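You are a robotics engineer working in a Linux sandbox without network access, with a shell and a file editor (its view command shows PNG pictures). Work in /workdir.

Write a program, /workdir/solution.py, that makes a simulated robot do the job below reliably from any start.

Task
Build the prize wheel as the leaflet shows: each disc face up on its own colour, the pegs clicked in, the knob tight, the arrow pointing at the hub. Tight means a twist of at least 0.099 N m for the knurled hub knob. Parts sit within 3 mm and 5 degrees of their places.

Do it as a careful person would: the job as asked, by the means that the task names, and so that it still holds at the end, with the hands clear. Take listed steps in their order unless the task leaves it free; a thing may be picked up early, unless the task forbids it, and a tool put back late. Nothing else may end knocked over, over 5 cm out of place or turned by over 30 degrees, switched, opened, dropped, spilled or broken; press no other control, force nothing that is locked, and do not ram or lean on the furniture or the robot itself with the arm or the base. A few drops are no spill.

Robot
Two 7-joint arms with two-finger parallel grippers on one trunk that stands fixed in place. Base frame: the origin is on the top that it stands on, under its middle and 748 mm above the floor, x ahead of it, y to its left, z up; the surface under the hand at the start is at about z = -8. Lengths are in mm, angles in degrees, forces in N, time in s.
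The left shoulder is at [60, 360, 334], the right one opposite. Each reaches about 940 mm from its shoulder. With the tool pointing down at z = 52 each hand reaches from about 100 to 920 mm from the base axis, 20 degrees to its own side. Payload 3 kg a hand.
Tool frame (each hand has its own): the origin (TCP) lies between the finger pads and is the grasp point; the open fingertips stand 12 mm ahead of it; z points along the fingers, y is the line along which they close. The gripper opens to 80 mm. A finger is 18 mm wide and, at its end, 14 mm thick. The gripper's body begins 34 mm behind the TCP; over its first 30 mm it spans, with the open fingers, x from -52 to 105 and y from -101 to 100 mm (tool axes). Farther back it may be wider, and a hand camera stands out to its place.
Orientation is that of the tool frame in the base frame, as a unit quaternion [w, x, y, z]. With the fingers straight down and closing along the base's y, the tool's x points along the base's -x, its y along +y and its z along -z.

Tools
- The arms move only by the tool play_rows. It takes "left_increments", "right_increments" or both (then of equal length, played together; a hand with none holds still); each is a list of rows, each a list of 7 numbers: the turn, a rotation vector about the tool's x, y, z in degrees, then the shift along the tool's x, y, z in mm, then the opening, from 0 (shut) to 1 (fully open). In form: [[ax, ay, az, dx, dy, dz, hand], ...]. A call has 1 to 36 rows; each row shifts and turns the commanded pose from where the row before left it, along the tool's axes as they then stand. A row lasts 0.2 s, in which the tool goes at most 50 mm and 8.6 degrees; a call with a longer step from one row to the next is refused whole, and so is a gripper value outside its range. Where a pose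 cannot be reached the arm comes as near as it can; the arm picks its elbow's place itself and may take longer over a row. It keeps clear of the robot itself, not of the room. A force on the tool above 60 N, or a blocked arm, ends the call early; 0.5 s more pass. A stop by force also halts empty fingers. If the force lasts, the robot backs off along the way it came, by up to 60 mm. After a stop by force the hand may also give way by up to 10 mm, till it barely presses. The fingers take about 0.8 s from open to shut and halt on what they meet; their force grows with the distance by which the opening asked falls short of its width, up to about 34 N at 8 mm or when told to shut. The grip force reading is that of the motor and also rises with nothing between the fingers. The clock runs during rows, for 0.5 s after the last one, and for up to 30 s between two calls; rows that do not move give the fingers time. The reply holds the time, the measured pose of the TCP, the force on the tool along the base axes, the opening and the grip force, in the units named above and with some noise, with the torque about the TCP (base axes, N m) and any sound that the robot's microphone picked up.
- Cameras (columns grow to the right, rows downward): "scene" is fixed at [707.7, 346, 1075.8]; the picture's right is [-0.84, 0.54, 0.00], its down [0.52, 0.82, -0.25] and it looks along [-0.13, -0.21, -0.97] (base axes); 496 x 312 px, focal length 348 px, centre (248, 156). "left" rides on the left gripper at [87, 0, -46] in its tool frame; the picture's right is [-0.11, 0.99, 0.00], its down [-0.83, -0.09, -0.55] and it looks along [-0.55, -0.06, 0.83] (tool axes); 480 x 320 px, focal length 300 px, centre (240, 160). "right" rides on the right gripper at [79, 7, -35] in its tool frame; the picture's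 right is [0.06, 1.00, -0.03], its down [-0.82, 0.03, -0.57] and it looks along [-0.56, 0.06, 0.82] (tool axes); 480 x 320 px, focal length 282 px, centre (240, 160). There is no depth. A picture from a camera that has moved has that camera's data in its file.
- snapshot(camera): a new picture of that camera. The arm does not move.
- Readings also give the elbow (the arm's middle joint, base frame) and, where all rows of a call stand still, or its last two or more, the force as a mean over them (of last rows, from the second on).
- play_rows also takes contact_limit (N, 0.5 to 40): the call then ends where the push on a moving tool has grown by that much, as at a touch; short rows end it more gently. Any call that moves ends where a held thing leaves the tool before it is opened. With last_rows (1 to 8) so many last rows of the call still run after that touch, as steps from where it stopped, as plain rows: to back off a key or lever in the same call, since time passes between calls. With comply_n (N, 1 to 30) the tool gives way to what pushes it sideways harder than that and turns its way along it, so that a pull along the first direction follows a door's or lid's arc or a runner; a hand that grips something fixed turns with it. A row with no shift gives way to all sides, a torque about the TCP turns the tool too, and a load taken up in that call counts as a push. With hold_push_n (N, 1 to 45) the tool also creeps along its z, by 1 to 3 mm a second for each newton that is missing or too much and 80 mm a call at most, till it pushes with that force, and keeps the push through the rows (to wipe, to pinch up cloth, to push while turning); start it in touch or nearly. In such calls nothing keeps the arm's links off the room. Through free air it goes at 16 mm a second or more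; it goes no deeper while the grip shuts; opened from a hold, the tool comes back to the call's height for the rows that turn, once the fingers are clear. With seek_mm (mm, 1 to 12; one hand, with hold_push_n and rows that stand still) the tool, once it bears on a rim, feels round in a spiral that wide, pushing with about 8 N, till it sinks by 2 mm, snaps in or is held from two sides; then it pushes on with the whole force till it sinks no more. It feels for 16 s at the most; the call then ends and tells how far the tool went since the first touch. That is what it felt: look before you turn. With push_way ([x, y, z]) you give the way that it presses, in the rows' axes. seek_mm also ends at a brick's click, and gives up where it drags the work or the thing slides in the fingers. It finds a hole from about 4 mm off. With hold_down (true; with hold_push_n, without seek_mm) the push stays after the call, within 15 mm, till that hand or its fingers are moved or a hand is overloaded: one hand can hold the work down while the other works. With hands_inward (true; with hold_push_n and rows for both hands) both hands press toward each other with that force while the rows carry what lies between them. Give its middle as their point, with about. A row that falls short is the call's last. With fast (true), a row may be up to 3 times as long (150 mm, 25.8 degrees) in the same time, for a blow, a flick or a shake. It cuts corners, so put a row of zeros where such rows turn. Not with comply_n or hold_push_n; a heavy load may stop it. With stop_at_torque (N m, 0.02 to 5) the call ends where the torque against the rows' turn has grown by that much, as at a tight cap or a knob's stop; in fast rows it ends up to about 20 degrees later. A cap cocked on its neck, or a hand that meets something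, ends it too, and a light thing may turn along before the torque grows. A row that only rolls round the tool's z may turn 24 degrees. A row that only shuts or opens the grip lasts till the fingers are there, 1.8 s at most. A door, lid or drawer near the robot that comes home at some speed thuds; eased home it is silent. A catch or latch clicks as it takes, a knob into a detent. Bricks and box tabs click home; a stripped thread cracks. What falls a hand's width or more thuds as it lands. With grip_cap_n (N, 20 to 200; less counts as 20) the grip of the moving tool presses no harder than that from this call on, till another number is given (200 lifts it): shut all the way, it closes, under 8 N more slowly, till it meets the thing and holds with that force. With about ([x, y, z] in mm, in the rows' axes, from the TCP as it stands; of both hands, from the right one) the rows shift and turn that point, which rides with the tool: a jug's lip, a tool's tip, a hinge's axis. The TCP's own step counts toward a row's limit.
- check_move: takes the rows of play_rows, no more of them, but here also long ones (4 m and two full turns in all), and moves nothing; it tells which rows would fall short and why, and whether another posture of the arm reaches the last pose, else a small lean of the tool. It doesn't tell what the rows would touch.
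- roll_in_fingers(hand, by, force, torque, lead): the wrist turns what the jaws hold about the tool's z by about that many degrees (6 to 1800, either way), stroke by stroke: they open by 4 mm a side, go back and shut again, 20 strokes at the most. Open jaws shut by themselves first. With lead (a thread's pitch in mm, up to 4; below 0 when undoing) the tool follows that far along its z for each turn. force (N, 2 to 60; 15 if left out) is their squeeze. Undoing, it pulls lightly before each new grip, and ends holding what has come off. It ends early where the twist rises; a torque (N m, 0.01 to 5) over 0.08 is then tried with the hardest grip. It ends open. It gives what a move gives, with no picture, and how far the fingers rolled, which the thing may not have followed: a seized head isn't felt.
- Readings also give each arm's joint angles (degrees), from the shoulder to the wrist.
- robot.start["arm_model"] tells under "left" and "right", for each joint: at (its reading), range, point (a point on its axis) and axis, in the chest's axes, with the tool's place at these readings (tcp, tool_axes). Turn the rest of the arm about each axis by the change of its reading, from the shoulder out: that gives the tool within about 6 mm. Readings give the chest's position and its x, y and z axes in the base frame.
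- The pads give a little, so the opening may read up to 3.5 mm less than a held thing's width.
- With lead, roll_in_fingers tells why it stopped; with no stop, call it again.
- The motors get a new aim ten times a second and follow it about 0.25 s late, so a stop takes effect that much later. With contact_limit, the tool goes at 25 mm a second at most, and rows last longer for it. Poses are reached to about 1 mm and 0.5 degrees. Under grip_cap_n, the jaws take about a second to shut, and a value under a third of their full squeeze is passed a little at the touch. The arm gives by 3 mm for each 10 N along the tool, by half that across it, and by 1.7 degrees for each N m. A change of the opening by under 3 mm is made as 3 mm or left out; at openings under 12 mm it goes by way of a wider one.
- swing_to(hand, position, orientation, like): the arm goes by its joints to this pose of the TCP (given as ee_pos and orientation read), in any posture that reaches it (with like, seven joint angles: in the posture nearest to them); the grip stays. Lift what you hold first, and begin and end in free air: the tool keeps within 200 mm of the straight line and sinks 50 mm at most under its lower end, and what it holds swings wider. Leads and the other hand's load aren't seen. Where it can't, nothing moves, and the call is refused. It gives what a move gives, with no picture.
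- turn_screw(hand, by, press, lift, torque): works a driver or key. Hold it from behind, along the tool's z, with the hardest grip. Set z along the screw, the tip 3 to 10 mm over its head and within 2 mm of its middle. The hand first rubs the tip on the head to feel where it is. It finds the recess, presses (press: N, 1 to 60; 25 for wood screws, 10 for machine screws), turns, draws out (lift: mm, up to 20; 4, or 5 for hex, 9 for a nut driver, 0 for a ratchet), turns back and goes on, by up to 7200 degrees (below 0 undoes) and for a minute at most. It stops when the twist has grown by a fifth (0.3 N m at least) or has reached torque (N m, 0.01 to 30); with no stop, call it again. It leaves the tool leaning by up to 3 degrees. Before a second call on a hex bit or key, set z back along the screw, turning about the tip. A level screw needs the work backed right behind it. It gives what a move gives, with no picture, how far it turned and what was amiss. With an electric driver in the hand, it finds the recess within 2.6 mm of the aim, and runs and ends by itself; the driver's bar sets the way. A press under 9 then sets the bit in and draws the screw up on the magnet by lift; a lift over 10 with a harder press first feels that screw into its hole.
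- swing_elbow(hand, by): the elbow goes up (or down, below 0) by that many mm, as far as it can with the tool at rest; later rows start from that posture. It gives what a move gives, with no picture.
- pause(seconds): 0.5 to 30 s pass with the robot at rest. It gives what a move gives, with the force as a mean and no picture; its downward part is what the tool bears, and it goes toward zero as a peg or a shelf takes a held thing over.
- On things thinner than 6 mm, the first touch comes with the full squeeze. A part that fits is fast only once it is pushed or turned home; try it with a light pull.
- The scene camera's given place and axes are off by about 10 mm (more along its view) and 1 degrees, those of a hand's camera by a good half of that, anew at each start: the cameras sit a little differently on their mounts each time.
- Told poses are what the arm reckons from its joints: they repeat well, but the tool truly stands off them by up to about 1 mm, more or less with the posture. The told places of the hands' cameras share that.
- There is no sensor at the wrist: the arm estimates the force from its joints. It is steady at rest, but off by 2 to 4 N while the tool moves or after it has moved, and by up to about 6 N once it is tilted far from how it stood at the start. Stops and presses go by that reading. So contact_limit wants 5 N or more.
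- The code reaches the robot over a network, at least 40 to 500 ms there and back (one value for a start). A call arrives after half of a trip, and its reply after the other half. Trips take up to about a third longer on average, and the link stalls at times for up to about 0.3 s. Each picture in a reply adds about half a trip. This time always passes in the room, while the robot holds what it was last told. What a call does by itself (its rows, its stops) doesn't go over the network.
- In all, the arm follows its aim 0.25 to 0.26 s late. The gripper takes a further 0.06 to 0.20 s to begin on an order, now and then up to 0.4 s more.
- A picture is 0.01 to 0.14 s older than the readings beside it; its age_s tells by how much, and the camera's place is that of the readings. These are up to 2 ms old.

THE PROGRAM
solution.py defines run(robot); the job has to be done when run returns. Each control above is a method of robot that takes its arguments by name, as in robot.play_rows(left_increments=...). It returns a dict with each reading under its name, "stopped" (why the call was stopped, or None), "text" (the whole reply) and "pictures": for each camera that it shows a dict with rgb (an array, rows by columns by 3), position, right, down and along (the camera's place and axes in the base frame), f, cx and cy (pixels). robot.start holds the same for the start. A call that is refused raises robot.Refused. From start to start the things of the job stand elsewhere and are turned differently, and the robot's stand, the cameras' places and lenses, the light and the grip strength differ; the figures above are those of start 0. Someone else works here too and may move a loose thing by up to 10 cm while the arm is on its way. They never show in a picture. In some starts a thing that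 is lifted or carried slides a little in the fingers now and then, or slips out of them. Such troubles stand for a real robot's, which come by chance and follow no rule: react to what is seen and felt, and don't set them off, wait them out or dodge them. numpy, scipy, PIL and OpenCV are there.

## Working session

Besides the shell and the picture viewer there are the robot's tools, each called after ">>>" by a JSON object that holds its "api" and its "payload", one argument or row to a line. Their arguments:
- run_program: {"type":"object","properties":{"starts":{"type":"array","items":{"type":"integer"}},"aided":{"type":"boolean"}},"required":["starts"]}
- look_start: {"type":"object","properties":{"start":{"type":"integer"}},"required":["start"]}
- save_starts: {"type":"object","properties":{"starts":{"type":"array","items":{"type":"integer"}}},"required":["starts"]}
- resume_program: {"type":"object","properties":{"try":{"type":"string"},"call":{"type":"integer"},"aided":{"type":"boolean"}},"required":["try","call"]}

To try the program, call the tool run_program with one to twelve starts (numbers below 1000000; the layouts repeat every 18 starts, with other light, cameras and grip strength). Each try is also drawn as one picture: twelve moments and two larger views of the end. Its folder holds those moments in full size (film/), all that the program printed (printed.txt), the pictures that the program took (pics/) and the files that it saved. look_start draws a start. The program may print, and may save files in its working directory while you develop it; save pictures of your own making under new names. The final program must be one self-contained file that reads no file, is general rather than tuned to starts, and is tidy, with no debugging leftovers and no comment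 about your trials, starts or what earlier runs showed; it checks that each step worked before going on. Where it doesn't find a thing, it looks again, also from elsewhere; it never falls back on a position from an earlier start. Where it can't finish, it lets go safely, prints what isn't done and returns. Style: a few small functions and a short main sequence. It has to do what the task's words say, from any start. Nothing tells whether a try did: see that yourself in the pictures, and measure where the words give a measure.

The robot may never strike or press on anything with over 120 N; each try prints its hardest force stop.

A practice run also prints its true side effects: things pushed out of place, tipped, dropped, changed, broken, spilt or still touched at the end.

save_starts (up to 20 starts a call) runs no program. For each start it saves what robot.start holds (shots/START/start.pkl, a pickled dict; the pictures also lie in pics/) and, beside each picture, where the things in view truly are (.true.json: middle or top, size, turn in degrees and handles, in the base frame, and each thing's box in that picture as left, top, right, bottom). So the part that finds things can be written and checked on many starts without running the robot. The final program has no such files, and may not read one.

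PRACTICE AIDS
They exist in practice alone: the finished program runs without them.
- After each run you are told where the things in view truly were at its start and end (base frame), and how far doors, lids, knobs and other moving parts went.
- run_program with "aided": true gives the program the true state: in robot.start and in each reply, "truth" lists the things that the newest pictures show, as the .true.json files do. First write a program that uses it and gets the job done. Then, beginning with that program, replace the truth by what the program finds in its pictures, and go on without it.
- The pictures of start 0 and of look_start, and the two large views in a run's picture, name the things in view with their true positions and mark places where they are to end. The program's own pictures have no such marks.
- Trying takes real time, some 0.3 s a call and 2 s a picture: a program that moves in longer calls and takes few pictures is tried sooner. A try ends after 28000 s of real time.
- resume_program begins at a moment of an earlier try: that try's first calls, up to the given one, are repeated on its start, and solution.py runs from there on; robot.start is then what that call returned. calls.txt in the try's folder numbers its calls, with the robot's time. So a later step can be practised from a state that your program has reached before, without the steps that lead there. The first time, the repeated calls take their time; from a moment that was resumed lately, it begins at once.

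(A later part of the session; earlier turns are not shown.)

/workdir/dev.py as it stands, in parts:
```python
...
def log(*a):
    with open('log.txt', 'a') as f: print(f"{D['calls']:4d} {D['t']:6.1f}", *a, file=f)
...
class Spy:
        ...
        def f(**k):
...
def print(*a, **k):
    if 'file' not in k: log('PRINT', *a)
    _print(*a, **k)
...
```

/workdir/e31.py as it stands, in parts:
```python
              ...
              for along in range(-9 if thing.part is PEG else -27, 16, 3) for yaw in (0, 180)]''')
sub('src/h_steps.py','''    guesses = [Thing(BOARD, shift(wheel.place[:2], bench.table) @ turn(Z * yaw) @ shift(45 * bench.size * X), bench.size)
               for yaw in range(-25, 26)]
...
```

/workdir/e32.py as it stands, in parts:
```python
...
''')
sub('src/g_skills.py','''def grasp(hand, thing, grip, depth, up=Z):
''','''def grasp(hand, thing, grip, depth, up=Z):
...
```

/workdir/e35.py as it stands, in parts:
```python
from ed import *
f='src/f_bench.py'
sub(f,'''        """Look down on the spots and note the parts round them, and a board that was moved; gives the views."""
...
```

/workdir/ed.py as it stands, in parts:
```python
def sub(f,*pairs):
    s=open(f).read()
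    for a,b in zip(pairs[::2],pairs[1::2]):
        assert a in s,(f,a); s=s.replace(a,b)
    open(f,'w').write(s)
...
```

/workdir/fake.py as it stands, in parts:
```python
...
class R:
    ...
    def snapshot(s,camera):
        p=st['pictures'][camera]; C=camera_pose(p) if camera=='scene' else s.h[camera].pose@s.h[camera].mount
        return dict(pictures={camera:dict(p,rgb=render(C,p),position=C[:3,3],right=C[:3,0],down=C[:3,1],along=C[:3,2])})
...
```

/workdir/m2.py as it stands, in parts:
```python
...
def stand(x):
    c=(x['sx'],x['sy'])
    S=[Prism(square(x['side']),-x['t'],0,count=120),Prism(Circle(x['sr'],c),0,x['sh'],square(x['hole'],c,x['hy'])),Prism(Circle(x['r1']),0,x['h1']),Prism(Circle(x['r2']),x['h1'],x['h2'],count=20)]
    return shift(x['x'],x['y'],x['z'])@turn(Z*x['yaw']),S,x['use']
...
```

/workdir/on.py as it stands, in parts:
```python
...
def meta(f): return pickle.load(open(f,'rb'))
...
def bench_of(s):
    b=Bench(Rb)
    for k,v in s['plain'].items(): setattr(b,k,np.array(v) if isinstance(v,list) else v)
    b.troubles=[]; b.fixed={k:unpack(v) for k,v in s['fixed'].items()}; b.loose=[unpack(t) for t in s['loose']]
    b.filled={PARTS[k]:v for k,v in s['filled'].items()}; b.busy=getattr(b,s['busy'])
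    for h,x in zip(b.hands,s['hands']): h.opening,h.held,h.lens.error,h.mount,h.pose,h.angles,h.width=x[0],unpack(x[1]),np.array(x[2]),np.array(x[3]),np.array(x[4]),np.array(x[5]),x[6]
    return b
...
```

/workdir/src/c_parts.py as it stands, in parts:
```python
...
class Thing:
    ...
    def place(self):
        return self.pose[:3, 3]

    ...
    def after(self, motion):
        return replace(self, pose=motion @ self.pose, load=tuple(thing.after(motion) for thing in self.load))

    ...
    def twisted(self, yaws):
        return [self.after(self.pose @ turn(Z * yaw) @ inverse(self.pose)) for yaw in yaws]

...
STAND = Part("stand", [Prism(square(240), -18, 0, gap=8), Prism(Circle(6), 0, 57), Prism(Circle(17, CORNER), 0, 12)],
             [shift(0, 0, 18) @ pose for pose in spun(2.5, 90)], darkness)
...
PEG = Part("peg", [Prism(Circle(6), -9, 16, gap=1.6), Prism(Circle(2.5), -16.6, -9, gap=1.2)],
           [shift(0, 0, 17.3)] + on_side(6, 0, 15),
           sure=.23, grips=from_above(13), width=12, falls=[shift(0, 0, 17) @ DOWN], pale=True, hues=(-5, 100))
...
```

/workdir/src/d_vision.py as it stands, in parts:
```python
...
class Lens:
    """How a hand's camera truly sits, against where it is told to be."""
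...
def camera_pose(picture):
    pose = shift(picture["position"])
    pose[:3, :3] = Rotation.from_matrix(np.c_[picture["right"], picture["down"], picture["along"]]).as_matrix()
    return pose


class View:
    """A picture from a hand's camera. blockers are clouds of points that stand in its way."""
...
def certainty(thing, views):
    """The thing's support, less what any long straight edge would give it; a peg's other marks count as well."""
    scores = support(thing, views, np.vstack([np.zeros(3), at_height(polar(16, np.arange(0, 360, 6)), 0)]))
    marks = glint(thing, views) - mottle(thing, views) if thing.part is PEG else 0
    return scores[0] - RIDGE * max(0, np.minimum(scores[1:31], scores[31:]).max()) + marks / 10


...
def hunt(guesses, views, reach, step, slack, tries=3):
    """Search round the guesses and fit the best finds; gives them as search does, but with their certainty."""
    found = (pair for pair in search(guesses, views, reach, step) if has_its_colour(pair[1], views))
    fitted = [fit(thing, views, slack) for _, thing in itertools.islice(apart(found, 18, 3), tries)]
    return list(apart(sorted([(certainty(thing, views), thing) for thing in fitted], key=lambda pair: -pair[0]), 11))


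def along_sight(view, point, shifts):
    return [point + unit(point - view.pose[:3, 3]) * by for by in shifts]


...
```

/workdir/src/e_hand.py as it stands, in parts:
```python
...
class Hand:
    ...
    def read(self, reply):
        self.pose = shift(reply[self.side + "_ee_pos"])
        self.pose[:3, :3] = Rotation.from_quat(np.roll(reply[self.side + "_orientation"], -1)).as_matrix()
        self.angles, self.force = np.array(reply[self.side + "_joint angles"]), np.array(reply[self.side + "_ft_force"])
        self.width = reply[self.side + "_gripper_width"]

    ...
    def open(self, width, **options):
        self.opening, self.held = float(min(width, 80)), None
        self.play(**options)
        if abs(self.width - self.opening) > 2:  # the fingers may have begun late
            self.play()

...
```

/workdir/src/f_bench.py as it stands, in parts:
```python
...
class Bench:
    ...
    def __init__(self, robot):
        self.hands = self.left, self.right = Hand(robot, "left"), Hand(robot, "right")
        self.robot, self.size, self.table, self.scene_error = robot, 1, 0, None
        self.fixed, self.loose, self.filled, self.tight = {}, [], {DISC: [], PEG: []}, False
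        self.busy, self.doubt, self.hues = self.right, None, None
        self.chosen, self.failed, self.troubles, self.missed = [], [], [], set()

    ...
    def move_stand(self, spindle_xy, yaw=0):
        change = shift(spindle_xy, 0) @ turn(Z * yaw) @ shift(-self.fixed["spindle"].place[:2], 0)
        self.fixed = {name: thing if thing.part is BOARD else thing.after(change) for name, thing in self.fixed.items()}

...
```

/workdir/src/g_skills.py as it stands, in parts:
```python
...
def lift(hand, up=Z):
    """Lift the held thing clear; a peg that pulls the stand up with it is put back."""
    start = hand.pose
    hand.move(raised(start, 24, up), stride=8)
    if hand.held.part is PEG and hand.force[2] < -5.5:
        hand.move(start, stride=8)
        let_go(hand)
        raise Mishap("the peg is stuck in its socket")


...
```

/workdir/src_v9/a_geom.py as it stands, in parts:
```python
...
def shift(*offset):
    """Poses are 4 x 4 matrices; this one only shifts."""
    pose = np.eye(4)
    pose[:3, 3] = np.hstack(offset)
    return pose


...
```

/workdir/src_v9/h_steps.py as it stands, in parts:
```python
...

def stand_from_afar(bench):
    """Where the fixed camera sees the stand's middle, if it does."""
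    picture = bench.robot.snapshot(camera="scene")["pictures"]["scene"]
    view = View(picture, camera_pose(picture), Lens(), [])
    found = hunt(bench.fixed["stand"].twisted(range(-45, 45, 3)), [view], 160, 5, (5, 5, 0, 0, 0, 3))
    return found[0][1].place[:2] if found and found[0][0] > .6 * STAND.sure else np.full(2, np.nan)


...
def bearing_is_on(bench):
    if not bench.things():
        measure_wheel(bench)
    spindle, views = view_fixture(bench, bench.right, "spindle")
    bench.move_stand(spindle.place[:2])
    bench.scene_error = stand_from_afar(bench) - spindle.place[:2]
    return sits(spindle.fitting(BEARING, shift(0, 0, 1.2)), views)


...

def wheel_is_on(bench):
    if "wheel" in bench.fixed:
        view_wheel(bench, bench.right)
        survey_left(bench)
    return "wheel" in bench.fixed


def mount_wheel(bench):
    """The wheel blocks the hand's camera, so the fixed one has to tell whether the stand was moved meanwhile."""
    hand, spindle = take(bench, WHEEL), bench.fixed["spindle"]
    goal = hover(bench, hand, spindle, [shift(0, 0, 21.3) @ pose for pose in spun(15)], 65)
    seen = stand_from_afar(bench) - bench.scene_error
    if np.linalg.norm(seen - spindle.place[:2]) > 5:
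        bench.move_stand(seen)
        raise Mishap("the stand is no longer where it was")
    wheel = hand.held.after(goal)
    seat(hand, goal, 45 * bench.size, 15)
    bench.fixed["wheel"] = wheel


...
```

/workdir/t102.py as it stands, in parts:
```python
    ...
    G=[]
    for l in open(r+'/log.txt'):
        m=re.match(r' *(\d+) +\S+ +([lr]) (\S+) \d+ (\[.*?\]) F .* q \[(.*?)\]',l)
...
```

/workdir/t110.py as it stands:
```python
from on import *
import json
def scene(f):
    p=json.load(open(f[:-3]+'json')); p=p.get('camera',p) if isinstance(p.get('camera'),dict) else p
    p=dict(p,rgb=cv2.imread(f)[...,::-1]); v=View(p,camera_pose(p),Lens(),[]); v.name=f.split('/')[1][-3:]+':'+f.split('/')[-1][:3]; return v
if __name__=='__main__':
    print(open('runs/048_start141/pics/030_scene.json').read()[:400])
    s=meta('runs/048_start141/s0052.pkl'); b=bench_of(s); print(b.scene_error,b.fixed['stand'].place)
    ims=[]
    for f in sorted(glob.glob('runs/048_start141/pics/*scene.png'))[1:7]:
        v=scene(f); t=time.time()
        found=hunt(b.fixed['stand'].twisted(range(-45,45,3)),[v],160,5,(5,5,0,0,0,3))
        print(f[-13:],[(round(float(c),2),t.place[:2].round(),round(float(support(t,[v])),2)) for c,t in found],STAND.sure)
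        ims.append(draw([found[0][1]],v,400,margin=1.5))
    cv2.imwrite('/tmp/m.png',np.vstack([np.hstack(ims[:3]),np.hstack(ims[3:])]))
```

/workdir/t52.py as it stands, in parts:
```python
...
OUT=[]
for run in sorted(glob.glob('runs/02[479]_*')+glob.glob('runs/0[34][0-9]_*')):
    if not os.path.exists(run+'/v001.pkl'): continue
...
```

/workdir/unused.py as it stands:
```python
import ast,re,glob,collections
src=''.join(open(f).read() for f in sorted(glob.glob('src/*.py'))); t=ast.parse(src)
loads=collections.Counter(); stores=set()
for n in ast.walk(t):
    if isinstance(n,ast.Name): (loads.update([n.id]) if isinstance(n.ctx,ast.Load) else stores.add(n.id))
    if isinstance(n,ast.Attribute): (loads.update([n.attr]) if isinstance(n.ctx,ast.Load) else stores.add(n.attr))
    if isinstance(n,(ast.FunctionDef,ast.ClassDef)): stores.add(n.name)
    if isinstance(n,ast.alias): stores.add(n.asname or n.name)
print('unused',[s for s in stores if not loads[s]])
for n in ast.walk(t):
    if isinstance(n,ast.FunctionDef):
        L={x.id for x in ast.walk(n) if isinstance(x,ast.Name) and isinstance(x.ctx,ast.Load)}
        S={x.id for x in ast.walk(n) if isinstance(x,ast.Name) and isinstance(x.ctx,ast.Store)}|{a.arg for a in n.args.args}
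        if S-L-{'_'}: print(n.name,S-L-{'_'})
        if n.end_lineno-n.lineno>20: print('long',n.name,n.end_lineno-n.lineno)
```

View /tmp/m.png

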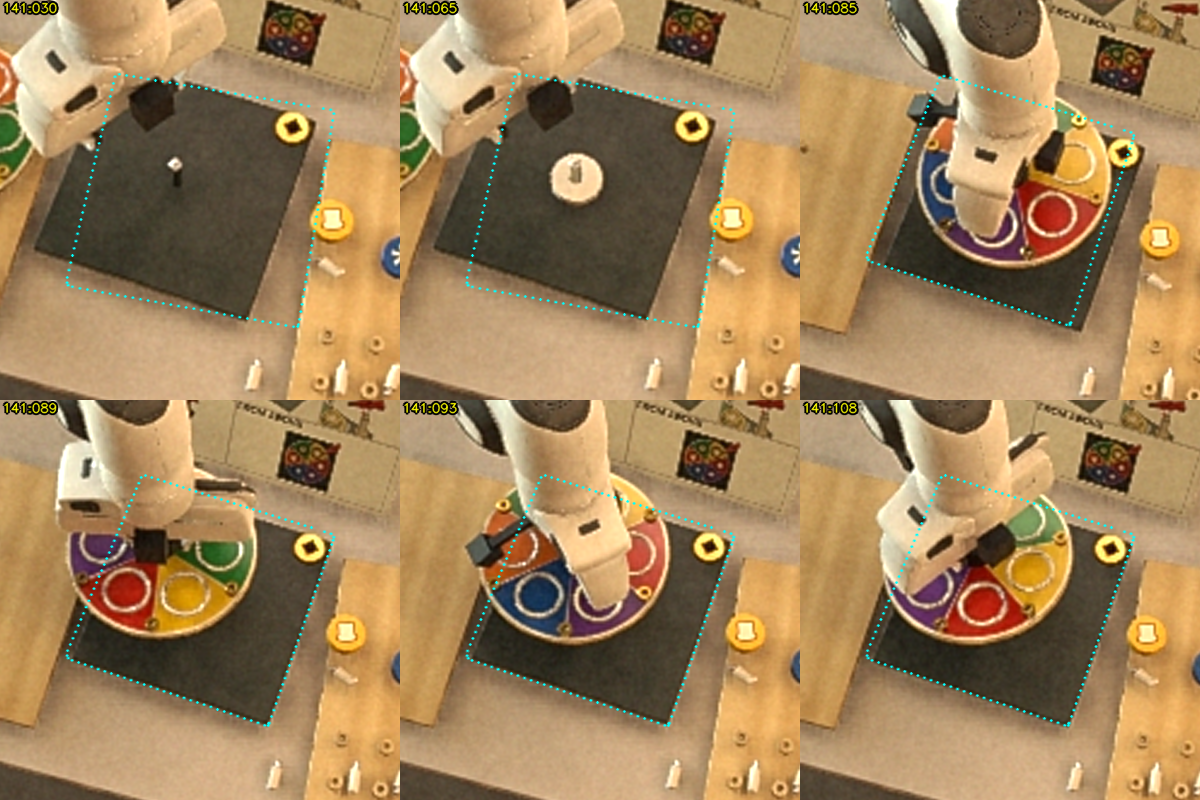

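```bash
cd /workdir; grep -l "stand is no longer" runs/*/printed.txt | tr '\n' ' '; grep -n "STAND\b" src/c_parts.py | cut -c1-220; cat src/e_hand.py
```

```text
runs/038_start86/printed.txt runs/042_start105/printed.txt runs/045_start113/printed.txt runs/048_start141/printed.txt 159:STAND = Part("stand", [Prism(square(240), -18, 0, gap=8), Prism(Circle(6), 0, 57), Prism(Circle(17, CORNER), 0, 12)],


# ---------------------------------------------------------------- the hands

STILL = np.zeros(6)
FINGERTIP = 12
FINGER = np.array([(x, share * np.interp(z, (-22, -6), (25, 14)), z) for x in np.linspace(-9, 9, 5)
                   for share in np.linspace(0, 1, 4) for z in (-34, -22, -14, -6, 2, 7, FINGERTIP)])


def raised(pose, by, up=Z):
    return shift(by * up) @ pose


def difference(pose, other):
    """How far apart two poses are, a degree counting as two millimetres."""
    return np.linalg.norm((pose - other)[:3] * [81, 81, 81, 1])


def likeness(pose, other):
    """How much two poses of the tool are the same, above all in where the fingers stand."""
    fingers_apart = np.linalg.norm((pose - other)[:3, 3]) + 30 * np.linalg.norm(np.cross(pose[:3, 1], other[:3, 1]))
    return 2 * np.exp(-fingers_apart / 15) + np.exp(-difference(pose, other) / 25)


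def box(low, high, gap):
    return np.array(list(itertools.product(*(np.linspace(a, b, int((b - a) / gap) + 2) for a, b in zip(low, high)))))


def rows_through(poses, stride, spin):
    rows = []
    for start, end in zip(poses, poses[1:]):
        angles, offset = turn_of(inverse(start) @ end), (end - start)[:3, 3]
        count = int(np.ceil(max(np.linalg.norm(offset) / stride, np.linalg.norm(angles) / spin) - 1e-4))
        rows += [np.r_[angles, offset @ (start @ turn(angles * k / count))[:3, :3]] / count for k in range(count)]
    return rows


class Hand:
    """An arm with its gripper and camera. held is the thing in its fingers, in the tool's frame."""

    def __init__(self, robot, side):
        self.robot, self.side, self.sign = robot, side, 1 if side == "left" else -1
        self.opening, self.held, self.first_width, self.heard, self.lens = 80, None, 0, "", Lens()
        self.read(robot.start)
        self.mount = inverse(self.pose) @ camera_pose(robot.start["pictures"][side])
        self.joints = Joints(robot.start["arm_model"][side], shift(robot.start["chest position"]))

    def read(self, reply):
        self.pose = shift(reply[self.side + "_ee_pos"])
        self.pose[:3, :3] = Rotation.from_quat(np.roll(reply[self.side + "_orientation"], -1)).as_matrix()
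        self.angles, self.force = np.array(reply[self.side + "_joint angles"]), np.array(reply[self.side + "_ft_force"])
        self.width = reply[self.side + "_gripper_width"]

    def call(self, control, **arguments):
        try:
            reply = getattr(self.robot, control)(**arguments)
        except self.robot.Refused as refusal:
            raise Mishap(str(refusal)) from None
        self.read(reply)
        self.heard += reply.get("heard") or ""
        return reply

    def play(self, rows=(), **options):
        rows = rows or [STILL]
        for first in range(0, len(rows), 36):
            increments = [[*map(float, row), self.opening / 80] for row in rows[first:first + 36]]
            reply = self.call("play_rows", **{self.side + "_increments": increments}, **options)
            if self.held and (self.width < 3 or "left the tool" in (reply["stopped"] or "")):
                held = self.held
                self.open(0)
                self.held = held if self.width > 3 else None
                raise Slip(f"the {held.part.name} slipped {'in' if self.held else 'out of'} the fingers")
            if reply["stopped"]:
                break
        return reply

    @property
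    def span(self):
        return self.width if self.held else self.opening

    def load(self):
        return [self.held.skin] if self.held else []

    def fingers(self, width):
        return [(FINGER + Y * width / 2) * [1, sign, 1] for sign in (1, -1)]

    def body(self):
        camera = (self.mount @ self.lens.error)[:3, 3]
        return np.vstack([box((-21, -101, -90), (21, 101, -34), 22), box((-52, -17, -80), (-20, 17, -44), 20),
                          box(camera - (11, 25, 35), camera + (25, 25, -2), 20), box((-50, -50, -280), (50, 50, -110), 60)])

    def posture(self, goal):
        """The joint angles in which the arm best reaches the goal, or None."""
        seeds = [(-20 * self.sign, 10, 0, 120, 0, 50, wrist) for wrist in (-140, 40)]
        found = [angles for angles in (self.joints.solve(goal, seed) for seed in seeds) if angles is not None]
        return min(found, key=self.joints.strain, default=None)

    def unwind(self, height):
        """Rise to the height and bring the elbow back up."""
        pose = raised(self.pose, max(0, height - self.pose[2, 3]))
        angles = self.posture(pose)
        if angles is not None:
            self.move(pose, stride=50)
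            with contextlib.suppress(Mishap):
                self.call("swing_to", hand=self.side, position=pose[:3, 3].tolist(), like=angles.tolist(),
                          orientation=np.roll(Rotation.from_matrix(pose[:3, :3]).as_quat(), 1).tolist())

    def path(self, goal):
        """Poses on the straight line to the goal that turn the way in which the joints can follow."""
        angles = self.posture(goal)
        expect(angles is not None, "a place is out of reach")
        count = int(max(np.linalg.norm((goal - self.pose)[:3, 3]) / 55, abs(angles - self.angles).max() / 15))
        poses = []
        for share in np.linspace(0, 1, count + 2)[1:-1]:
            poses.append(self.joints.forward(self.angles + share * (angles - self.angles))[0])
            poses[-1][:3, 3] = (self.pose + share * (goal - self.pose))[:3, 3]
        return [self.pose, *poses, goal]

    def fly(self, path, heights):
        """Rise, follow the path no lower than the heights, and come down to its end."""
        heights = ndimage.maximum_filter1d(heights, 3)
        above = [raised(pose, max(0, height - pose[2, 3])) for pose, height in zip(path, heights)]
        legs = [path[0], above[0]], above, [above[-1], path[-1]]
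        reply = self.play([row for leg in legs for row in rows_through(leg, 65, 22) + [STILL]] + [STILL], fast=True)
        expect(difference(self.pose, path[-1]) < 20, reply["stopped"] or "the arm fell short")

    def move(self, *poses, stride=25):
        self.play(rows_through([self.pose, *poses], stride, 8))

    def close_in(self, goal, up=Z):
        """Come down to the goal in short steps, each making up for most of what the last one missed."""
        self.move(raised(goal, 10.5, up), raised(goal, 8, up))
        for gap in 4, 0:
            miss = (goal - self.pose)[:3, 3] + gap * up
            aim = shift(.7 * miss + .3 * (miss @ up) * up) @ self.pose
            self.move(raised(aim, 2.5, up), aim)

    def short_of(self, goal, up=Z):
        return (self.pose - goal)[:3, 3] @ up

    def feel_to(self, goal, up=Z):
        """Go straight down as far as the goal, or until something is touched."""
        self.play(rows_through([self.pose, raised(self.pose, -self.short_of(goal, up), up)], 2.5, 3), contact_limit=6)

    def ease_off(self, way=-Z):
        for _ in range(5):
            if self.force[2] > 7:
                self.move(raised(self.pose, .33 * self.force[2], -way))

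    def seek(self, reach):
        self.play([STILL] * 7, hold_push_n=10, push_way=(-self.pose[2, :3]).tolist(), seek_mm=reach)
        self.ease_off()

    def click(self):
        """Press on, leaning to the shoulder as the arm gives outward; gives whether a snap was heard."""
        way, start = unit(at_height((self.joints.points[1] - self.pose[:3, 3])[:2] / 3000, -1)), self.pose
        for _ in range(14):
            if "snap" not in self.heard and self.force[2] < 47 and self.short_of(start) > -9:
                self.move(raised(self.pose, 3, way))
        self.ease_off(way)
        return "snap" in self.heard

    def open(self, width, **options):
        self.opening, self.held = float(min(width, 80)), None
        self.play(**options)
        if abs(self.width - self.opening) > 2:  # the fingers may have begun late
            self.play()

    def grip(self, thing, force=200):
        opening = self.opening
        self.open(0, grip_cap_n=force)
        if self.width < .73 * thing.size * min(thing.part.width, np.ptp(thing.part.skin[:, 2])):
            self.open(opening)
            raise Mishap(f"the fingers shut without the {thing.part.name}")
        held = thing.after(inverse(self.pose))
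        self.held = held.flipped() if held.tilt < 55 else held
        self.held.pose[1, 3], self.first_width = 0, self.width

    def snap(self):
        """A view past the fingers and what they hold, and the same view of the held thing in the tool's frame."""
        picture = self.robot.snapshot(camera=self.side)["pictures"][self.side]
        fingers = self.fingers(self.width)
        return (View(picture, camera_pose(picture), self.lens, [moved(self.pose, cloud) for cloud in fingers + self.load()]),
                View(picture, self.mount, self.lens, fingers))

    def viewpoint(self, target, distance, yaw, slant, roll):
        """The tool's pose in which its camera looks at the target."""
        camera = shift(target) @ turn(Z * yaw) @ turn(-Y * slant) @ shift(0, 0, distance) @ DOWN @ turn((90 + roll) * Z)
        return camera @ inverse(self.mount @ self.lens.error)
```

```bash
cd /workdir && cp -r src src_v10 && cat > t111.py <<'E'
from t110 import *
def afar(view, stand, depths, yaws, reach):
    guesses = [guess for place in along_sight(view, stand.place, depths)
               for guess in stand.after(shift(place - stand.place)).twisted(yaws)]
    return hunt(guesses, [view], reach, 4, (5, 5, np.ptp(depths) / 8, 0, 0, 3))
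runs=[r for r in sorted(glob.glob('runs/0[34][0-9]_*')) if r[5:8] in '038 039 041 042 045 047 048'.split()]
runs=runs[int(sys.argv[1])::2]
for r in runs:
    fs=sorted(glob.glob(r+'/pics/*scene.png'))[1:]
    L=open(r+'/log.txt').read().splitlines()
    marks=[(int(l.split()[0]),l.split()[-1]) for l in L if '=====' in l]
    nb=sum('VIEW_FIXTURE spindle' in l for l in L)
    c=[m[0] for m in marks if m[1]=='wheel_is_on'][0]
    b=bench_of(meta(r+'/s%04d.pkl'%c)); st=b.fixed['stand']
    t=time.time(); f=afar(scene(fs[nb-1]),st,range(-90,91,15),(0,),48); t=time.time()-t
    ref=f[0][1]; out='%s ref c %.2f (2nd %.2f) err %s old %s |'%(r[5:].replace('_start','/'),f[0][0],f[1][0] if f[1:] else 0,(ref.place-st.place).round(),b.scene_error.round())
    for g in fs[nb:nb+3]:
        v=scene(g); f=afar(v,ref,(0,),range(-45,45,3),130)
        out+=' c %.2f d %.1f here %.2f;'%(f[0][0],np.linalg.norm(f[0][1].place-ref.place),certainty(ref,[v]))
    print(out,flush=True)
E
(./py t111.py 0 > /tmp/a0.txt 2>&1 &  ./py t111.py 1 > /tmp/a1.txt 2>&1; wait); sort /tmp/a0.txt /tmp/a1.txt | sed 's/  */ /g; s/\. / /g' | cut -c1-170
```

```text
038/79 ref c 0.40 (2nd 0.00) err [-14 -23 -22.] old [ -7 -19.] | c 0.30 d 0.4 here 0.30;
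038/80 ref c 0.32 (2nd 0.00) err [-19 5 -15.] old [-15 5.] | c 0.30 d 0.6 here 0.30;
038/81 ref c 0.51 (2nd 0.00) err [ 16 -27 -15.] old [ 22 -20.] | c 0.38 d 0.8 here 0.37;
038/82 ref c 0.49 (2nd 0.00) err [ 5 31 -19.] old [15 18.] | c 0.35 d 0.5 here 0.35;
038/83 ref c 0.38 (2nd 0.00) err [ 10 -3 -15.] old [14 -1.] | c 0.30 d 0.3 here 0.30;
038/84 ref c 0.44 (2nd 0.00) err [ 13 -11 20.] old [ -3 -33.] | c 0.32 d 0.5 here 0.32;
038/85 ref c 0.49 (2nd 0.00) err [ -4 -19 -14.] old [ 3 -8.] | c 0.36 d 0.6 here 0.35;
038/86 ref c 0.51 (2nd 0.00) err [-14 0 -28.] old [ 0 19.] | c 0.35 d 1.2 here 0.34; c 0.38 d 1.4 here 0.38;
039/87 ref c 0.45 (2nd 0.00) err [-24 3 -24.] old [-16 1.] | c 0.29 d 0.7 here 0.29;
039/88 ref c 0.38 (2nd 0.00) err [ 8 20 -22.] old [13 22.] | c 0.31 d 0.2 here 0.31;
039/89 ref c 0.55 (2nd 0.00) err [-35 -22 -16.] old [-29 -12.] | c 0.35 d 0.7 here 0.35;
039/90 ref c 0.32 (2nd 0.00) err [ -5 -12 -17.] old [ 1 -12.] | c 0.28 d 0.3 here 0.28;
039/91 ref c 0.37 (2nd 0.00) err [-25 -12 -9.] old [-21 -11.] | c 0.30 d 0.3 here 0.29;
039/92 ref c 0.35 (2nd 0.00) err [ 12 -7 -23.] old [17 -4.] | c 0.32 d 0.2 here 0.32;
039/93 ref c 0.40 (2nd 0.00) err [ 2 -9 -13.] old [ 5 -7.] | c 0.29 d 0.6 here 0.30;
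039/94 ref c 0.48 (2nd 0.00) err [ 1 6 -5.] old [5 9.] | c 0.35 d 1.6 here 0.35;
041/100 ref c 0.41 (2nd 0.00) err [ 9 -17 -10.] old [ 12 -13.] | c 0.31 d 0.5 here 0.31;
041/101 ref c 0.44 (2nd 0.00) err [-18 2 -4.] old [-16 0.] | c 0.35 d 0.5 here 0.34;
041/102 ref c 0.43 (2nd 0.00) err [-24 -6 -5.] old [-22 -4.] | c 0.33 d 0.2 here 0.33;
041/95 ref c 0.35 (2nd 0.00) err [4 8 2.] old [4 8.] | c 0.32 d 0.4 here 0.32;
041/96 ref c 0.32 (2nd 0.00) err [ 3 3 -4.] old [4 2.] | c 0.33 d 0.5 here 0.33;
041/97 ref c 0.39 (2nd 0.00) err [-0 -7 -2.] old [ 0 -7.] | c 0.28 d 0.7 here 0.28;
041/98 ref c 0.47 (2nd 0.00) err [-23 -3 -19.] old [-17 -5.] | c 0.34 d 0.5 here 0.34;
041/99 ref c 0.44 (2nd 0.00) err [-6 -1 15.] old [-12 7.] | c 0.35 d 0.2 here 0.35;
042/103 ref c 0.43 (2nd 0.00) err [ 9 -3 -14.] old [16 11.] | c 0.36 d 1.3 here 0.35;
042/104 ref c 0.33 (2nd 0.00) err [-26 19 -7.] old [-24 18.] | c 0.36 d 0.5 here 0.35;
042/105 ref c 0.26 (2nd 0.00) err [-10 4 -24.] old [-3 9.] | c 0.24 d 0.6 here 0.24; c 0.24 d 0.8 here 0.25;
042/106 ref c 0.43 (2nd 0.00) err [-17 -3 -4.] old [-16 -2.] | c 0.31 d 0.4 here 0.31;
042/107 ref c 0.52 (2nd 0.00) err [ -3 5 -18.] old [ 5 16.] | c 0.35 d 0.9 here 0.34;
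042/108 ref c 0.39 (2nd 0.00) err [12 -6 -1.] old [12 -6.] | c 0.32 d 0.7 here 0.33;
042/109 ref c 0.42 (2nd 0.00) err [ 6 11 -42.] old [16 4.] | c 0.36 d 0.3 here 0.36;
042/110 ref c 0.31 (2nd 0.00) err [ 13 6 -24.] old [19 4.] | c 0.31 d 0.3 here 0.31;
045/111 ref c 0.36 (2nd 0.00) err [ -7 -1 -14.] old [-4 -2.] | c 0.32 d 0.7 here 0.32;
045/112 ref c 0.36 (2nd 0.00) err [ 7 -2 -8.] old [ 9 -3.] | c 0.34 d 0.6 here 0.34;
045/113 ref c 0.50 (2nd 0.00) err [ 10 4 -38.] old [ 16 -27.] | c 0.36 d 0.5 here 0.36; c 0.40 d 0.9 here 0.38; c 0.36 d 0.8 here 0.35;
045/114 ref c 0.48 (2nd 0.00) err [ 13 16 -28.] old [ 30 -14.] | c 0.35 d 0.9 here 0.36;
045/117 ref c 0.37 (2nd 0.00) err [ -4 -8 -27.] old [ 3 -5.] | c 0.32 d 0.4 here 0.32;
045/120 ref c 0.51 (2nd 0.00) err [ 16 -3 -34.] old [nan nan] | c 0.38 d 2.7 here 0.39;
045/125 ref c 0.46 (2nd 0.00) err [ 2 -16 -24.] old [13 -4.] | c 0.33 d 0.1 here 0.32;
045/128 ref c 0.39 (2nd 0.00) err [-16 15 -10.] old [-12 15.] | c 0.42 d 0.4 here 0.42;
047/129 ref c 0.46 (2nd 0.00) err [-11 -8 -2.] old [-11 -8.] | c 0.32 d 0.3 here 0.32;
047/130 ref c 0.37 (2nd 0.00) err [ -7 -8 -16.] old [ -2 -11.] | c 0.30 d 0.4 here 0.30;
047/131 ref c 0.25 (2nd 0.00) err [ 9 13 -36.] old [19 19.] | c 0.31 d 0.5 here 0.31;
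047/132 ref c 0.38 (2nd 0.00) err [ 16 -1 -20.] old [22 -1.] | c 0.33 d 0.8 here 0.34;
047/133 ref c 0.42 (2nd 0.00) err [-10 21 -7.] old [-7 22.] | c 0.30 d 0.3 here 0.30;
047/134 ref c 0.40 (2nd 0.00) err [ 9 -23 -5.] old [ 10 -22.] | c 0.30 d 0.3 here 0.29;
047/135 ref c 0.33 (2nd 0.00) err [-29 -21 7.] old [-31 -21.] | c 0.27 d 0.3 here 0.27;
047/136 ref c 0.52 (2nd 0.00) err [ -9 -29 -15.] old [ -0 -19.] | c 0.35 d 0.1 here 0.35;
048/137 ref c 0.46 (2nd 0.00) err [ -6 -20 11.] old [-12 -26.] | c 0.32 d 0.3 here 0.31;
048/138 ref c 0.49 (2nd 0.46) err [ 5 -31 26.] old [ -7 -55.] | c 0.39 d 0.3 here 0.39;
048/139 ref c 0.47 (2nd 0.00) err [ -0 -17 -23.] old [14 2.] | c 0.32 d 0.6 here 0.32;
048/140 ref c 0.36 (2nd 0.00) err [ 12 -4 -34.] old [19 2.] | c 0.30 d 0.6 here 0.30;
048/141 ref c 0.34 (2nd 0.00) err [ 12 -0 -39.] old [35 34.] | c 0.28 d 0.9 here 0.28; c 0.24 d 0.5 here 0.24; c 0.30 d 0.4 here 0.30;
048/142 ref c 0.39 (2nd 0.00) err [ 12 -39 -3.] old [ 12 -38.] | c 0.26 d 0.5 here 0.26;
048/143 ref c 0.44 (2nd 0.00) err [ -6 -19 -13.] old [ -2 -15.] | c 0.34 d 0.3 here 0.35;
048/144 ref c 0.37 (2nd 0.00) err [-19 -1 -15.] old [-16 -2.] | c 0.26 d 0.5 here 0.26;
```

```bash
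cd /workdir && cat > e36.py <<'E'
from ed import *
sub('src/h_steps.py','''def stand_from_afar(bench):
    """Where the fixed camera sees the stand's middle, if it does."""
    picture = bench.robot.snapshot(camera="scene")["pictures"]["scene"]
    view = View(picture, camera_pose(picture), Lens(), [])
    found = hunt(bench.fixed["stand"].twisted(range(-45, 45, 3)), [view], 160, 5, (5, 5, 0, 0, 0, 3))
    return found[0][1].place[:2] if found and found[0][0] > .6 * STAND.sure else np.full(2, np.nan)
''','''def stand_from_afar(bench, depths, yaws, reach):
    """By how much the fixed camera sees the stand off the place where it should; zero if it doesn't see it."""
    picture, stand = bench.robot.snapshot(camera="scene")["pictures"]["scene"], bench.fixed["stand"]
    view, expected = View(picture, camera_pose(picture), Lens(), []), stand.place + bench.scene_error
    guesses = [guess for place in along_sight(view, expected, depths)
               for guess in stand.after(shift(place - stand.place)).twisted(yaws)]
    found = hunt(guesses, [view], reach, 4, (5, 5, np.ptp(depths) / 8, 0, 0, 3))
    return found[0][1].place - expected if found and found[0][0] > .9 * STAND.sure else np.zeros(3)
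''','''    bench.scene_error = stand_from_afar(bench) - spindle.place[:2]
''','''    bench.scene_error += stand_from_afar(bench, range(-90, 91, 15), [0], 48)
''','''    seen = stand_from_afar(bench) - bench.scene_error
    if np.linalg.norm(seen - spindle.place[:2]) > 5:
        bench.move_stand(seen)
''','''    change = stand_from_afar(bench, [0], range(-45, 45, 3), 130)
    if np.linalg.norm(change) > 4:
        bench.move_stand((spindle.place + change)[:2])
''')
sub('src/f_bench.py','self.scene_error = robot, 1, 0, None','self.scene_error = robot, 1, 0, np.zeros(3)')
E
python3 e36.py
n=$(grep "PRINT Mishap" runs/048_start143/log.txt | head -1 | awk '{print $1}'); W=150 ./lg.sh 048_start143 $((n-14)) $((n+3)); cat smoke.sh
```

```text
 435 997.2 l travel.fly 12 [622.0 267.6 127.4] F [0.3 0.6 -0.9] w 25.2 g0 q [ -7 126 -5 30 66] 
 436 997.2 INSPECT guess [632.1 289.3 17.9] 0.43 -> peg [631.9 290.1 17.9] tilt 90 ERR [-1.1 -0.9 -0.1] true tilt 90 rim pe c 0.41
 436 997.2 BEST_GRIP [631.6 290.2 25.7] x [-0.6 0.8 -0. ] open 38 crowd 0.5 z [ 0. -0. -1.]
 437 1003.0 l travel.fly 12 [632.7 290.2 73.9] F [0.4 -0.5 -1.6] w 37.4 g0 q [ 16 120 -15 32 -34] 
 442 1009.7 l grasp.feel_to 6 [632.0 290.4 25.4] F [-0.1 2.1 -1.1] w 37.4 g0 q [ 13 119 -18 26 -32] 
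 443 1015.6 l grip.open 1 [632.4 290.6 25.7] F [1.7 2.6 -0.8] w 23.1 g30 q [ 13 119 -18 26 -32] 
 444 1016.7 l grip.open 1 [632.4 290.6 25.7] F [1.7 2.6 -0.8] w 23.1 g30 q [ 13 119 -18 26 -32] 
 445 1018.2 l lift.move 3 [631.1 290.2 47.9] F [-1.2 1.3 -6.2] w 22.5 g30 q [ 14 120 -17 28 -33] 
 446 1019.7 l lift.move 3 [633.2 290.8 27.1] F [-0.9 1.7 1.5] w 10.3 g30 q [ 13 119 -18 26 -32] 
 447 1021.6 l let_go.open 1 [633.1 290.8 27.1] F [-1.1 1.7 1.3] w 19.3 g0 q [ 13 119 -18 26 -32] 
 448 1022.9 l let_go.move 2 [633.0 291.0 57.7] F [-1.2 1.3 -2.1] w 19.3 g0 q [ 15 120 -16 29 -34] 
 448 1022.9 PRINT Mishap: the peg is stuck in its socket
 449 1024.1 l recover.move 2 [632.9 290.9 88.0] F [-1.4 0.8 -2.4] w 19.3 g0 q [ 16 121 -15 32 -35] 
 449 1024.1 ===== pegs_are_in
 450 1027.2 l travel.fly 10 [474.0 74.4 222.8] F [0.0 2.9 -0.2] w 19.3 g0 q [ 31 128 -6 55 -24] 
#!/bin/bash
cd /workdir; timeout 570 ./py fake.py $1 > /tmp/a.txt 2>&1 &
timeout 570 ./py fake.py $2 > /tmp/b.txt 2>&1; wait; for f in a b; do uniq -c /tmp/$f.txt | tail -n 14 | cut -c4-400; done
```

```bash
cd /workdir && cat > e37.py <<'E'
from ed import *
sub('src/g_skills.py','if hand.held.part is PEG and hand.force[2] < -5.5:','if hand.held.part is PEG and not hand.held.lying and hand.force[2] < -5.5:')
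E
python3 e37.py && python3 build.py limit=2600 && ./smoke.sh "9 slip=post" "10 flip=1"; python3 build.py final=1; python3 unused.py
```

```text
1897 lines
   1 Mishap: the post slipped out of the fingers
   1 end 777.6000000000341 calls 596 pics 156 MB 263
   1 cpu 129 [('wh', 0, 0, 20), ('be', 0, 0, 1), ('kn', 0, 0, 47), ('po', -57, 117, 0), ('di', 4, 60, 20), ('di', -54, -26, 20), ('di', -4, -60, 20), ('di', -50, 34, 20), ('di', 50, -34, 20), ('di', 54, 26, 20), ('pe', 38, -79, 36), ('pe', -50, -73, 36), ('pe', 49, 73, 36), ('pe', 88, -6, 36), ('pe', -88, 6, 36), ('pe', -39, 79, 36), ('ar', -57, 117, 57)]
   1 peak MB 263
   1 end 736.800000000027 calls 565 pics 146 MB 262
   1 cpu 105 [('wh', 0, 0, 20), ('be', 0, 0, 1), ('kn', 0, 0, 47), ('po', -93, 93, 0), ('di', -43, -43, 20), ('di', 59, -16, 20), ('di', 43, 43, 20), ('di', 16, -58, 20), ('di', -16, 58, 20), ('di', -58, 16, 20), ('pe', 63, -62, 36), ('pe', -23, -85, 36), ('pe', -63, 63, 36), ('pe', -86, -23, 36), ('pe', 85, 23, 36), ('pe', 23, 85, 36), ('ar', -92, 93, 57)]
   1 peak MB 262
1796 lines
unused ['__init__', '__post_init__', '_']
long adjust 34
long take 21
long screw_knob 21
corners {'eye'}
fingers {'self'}
```

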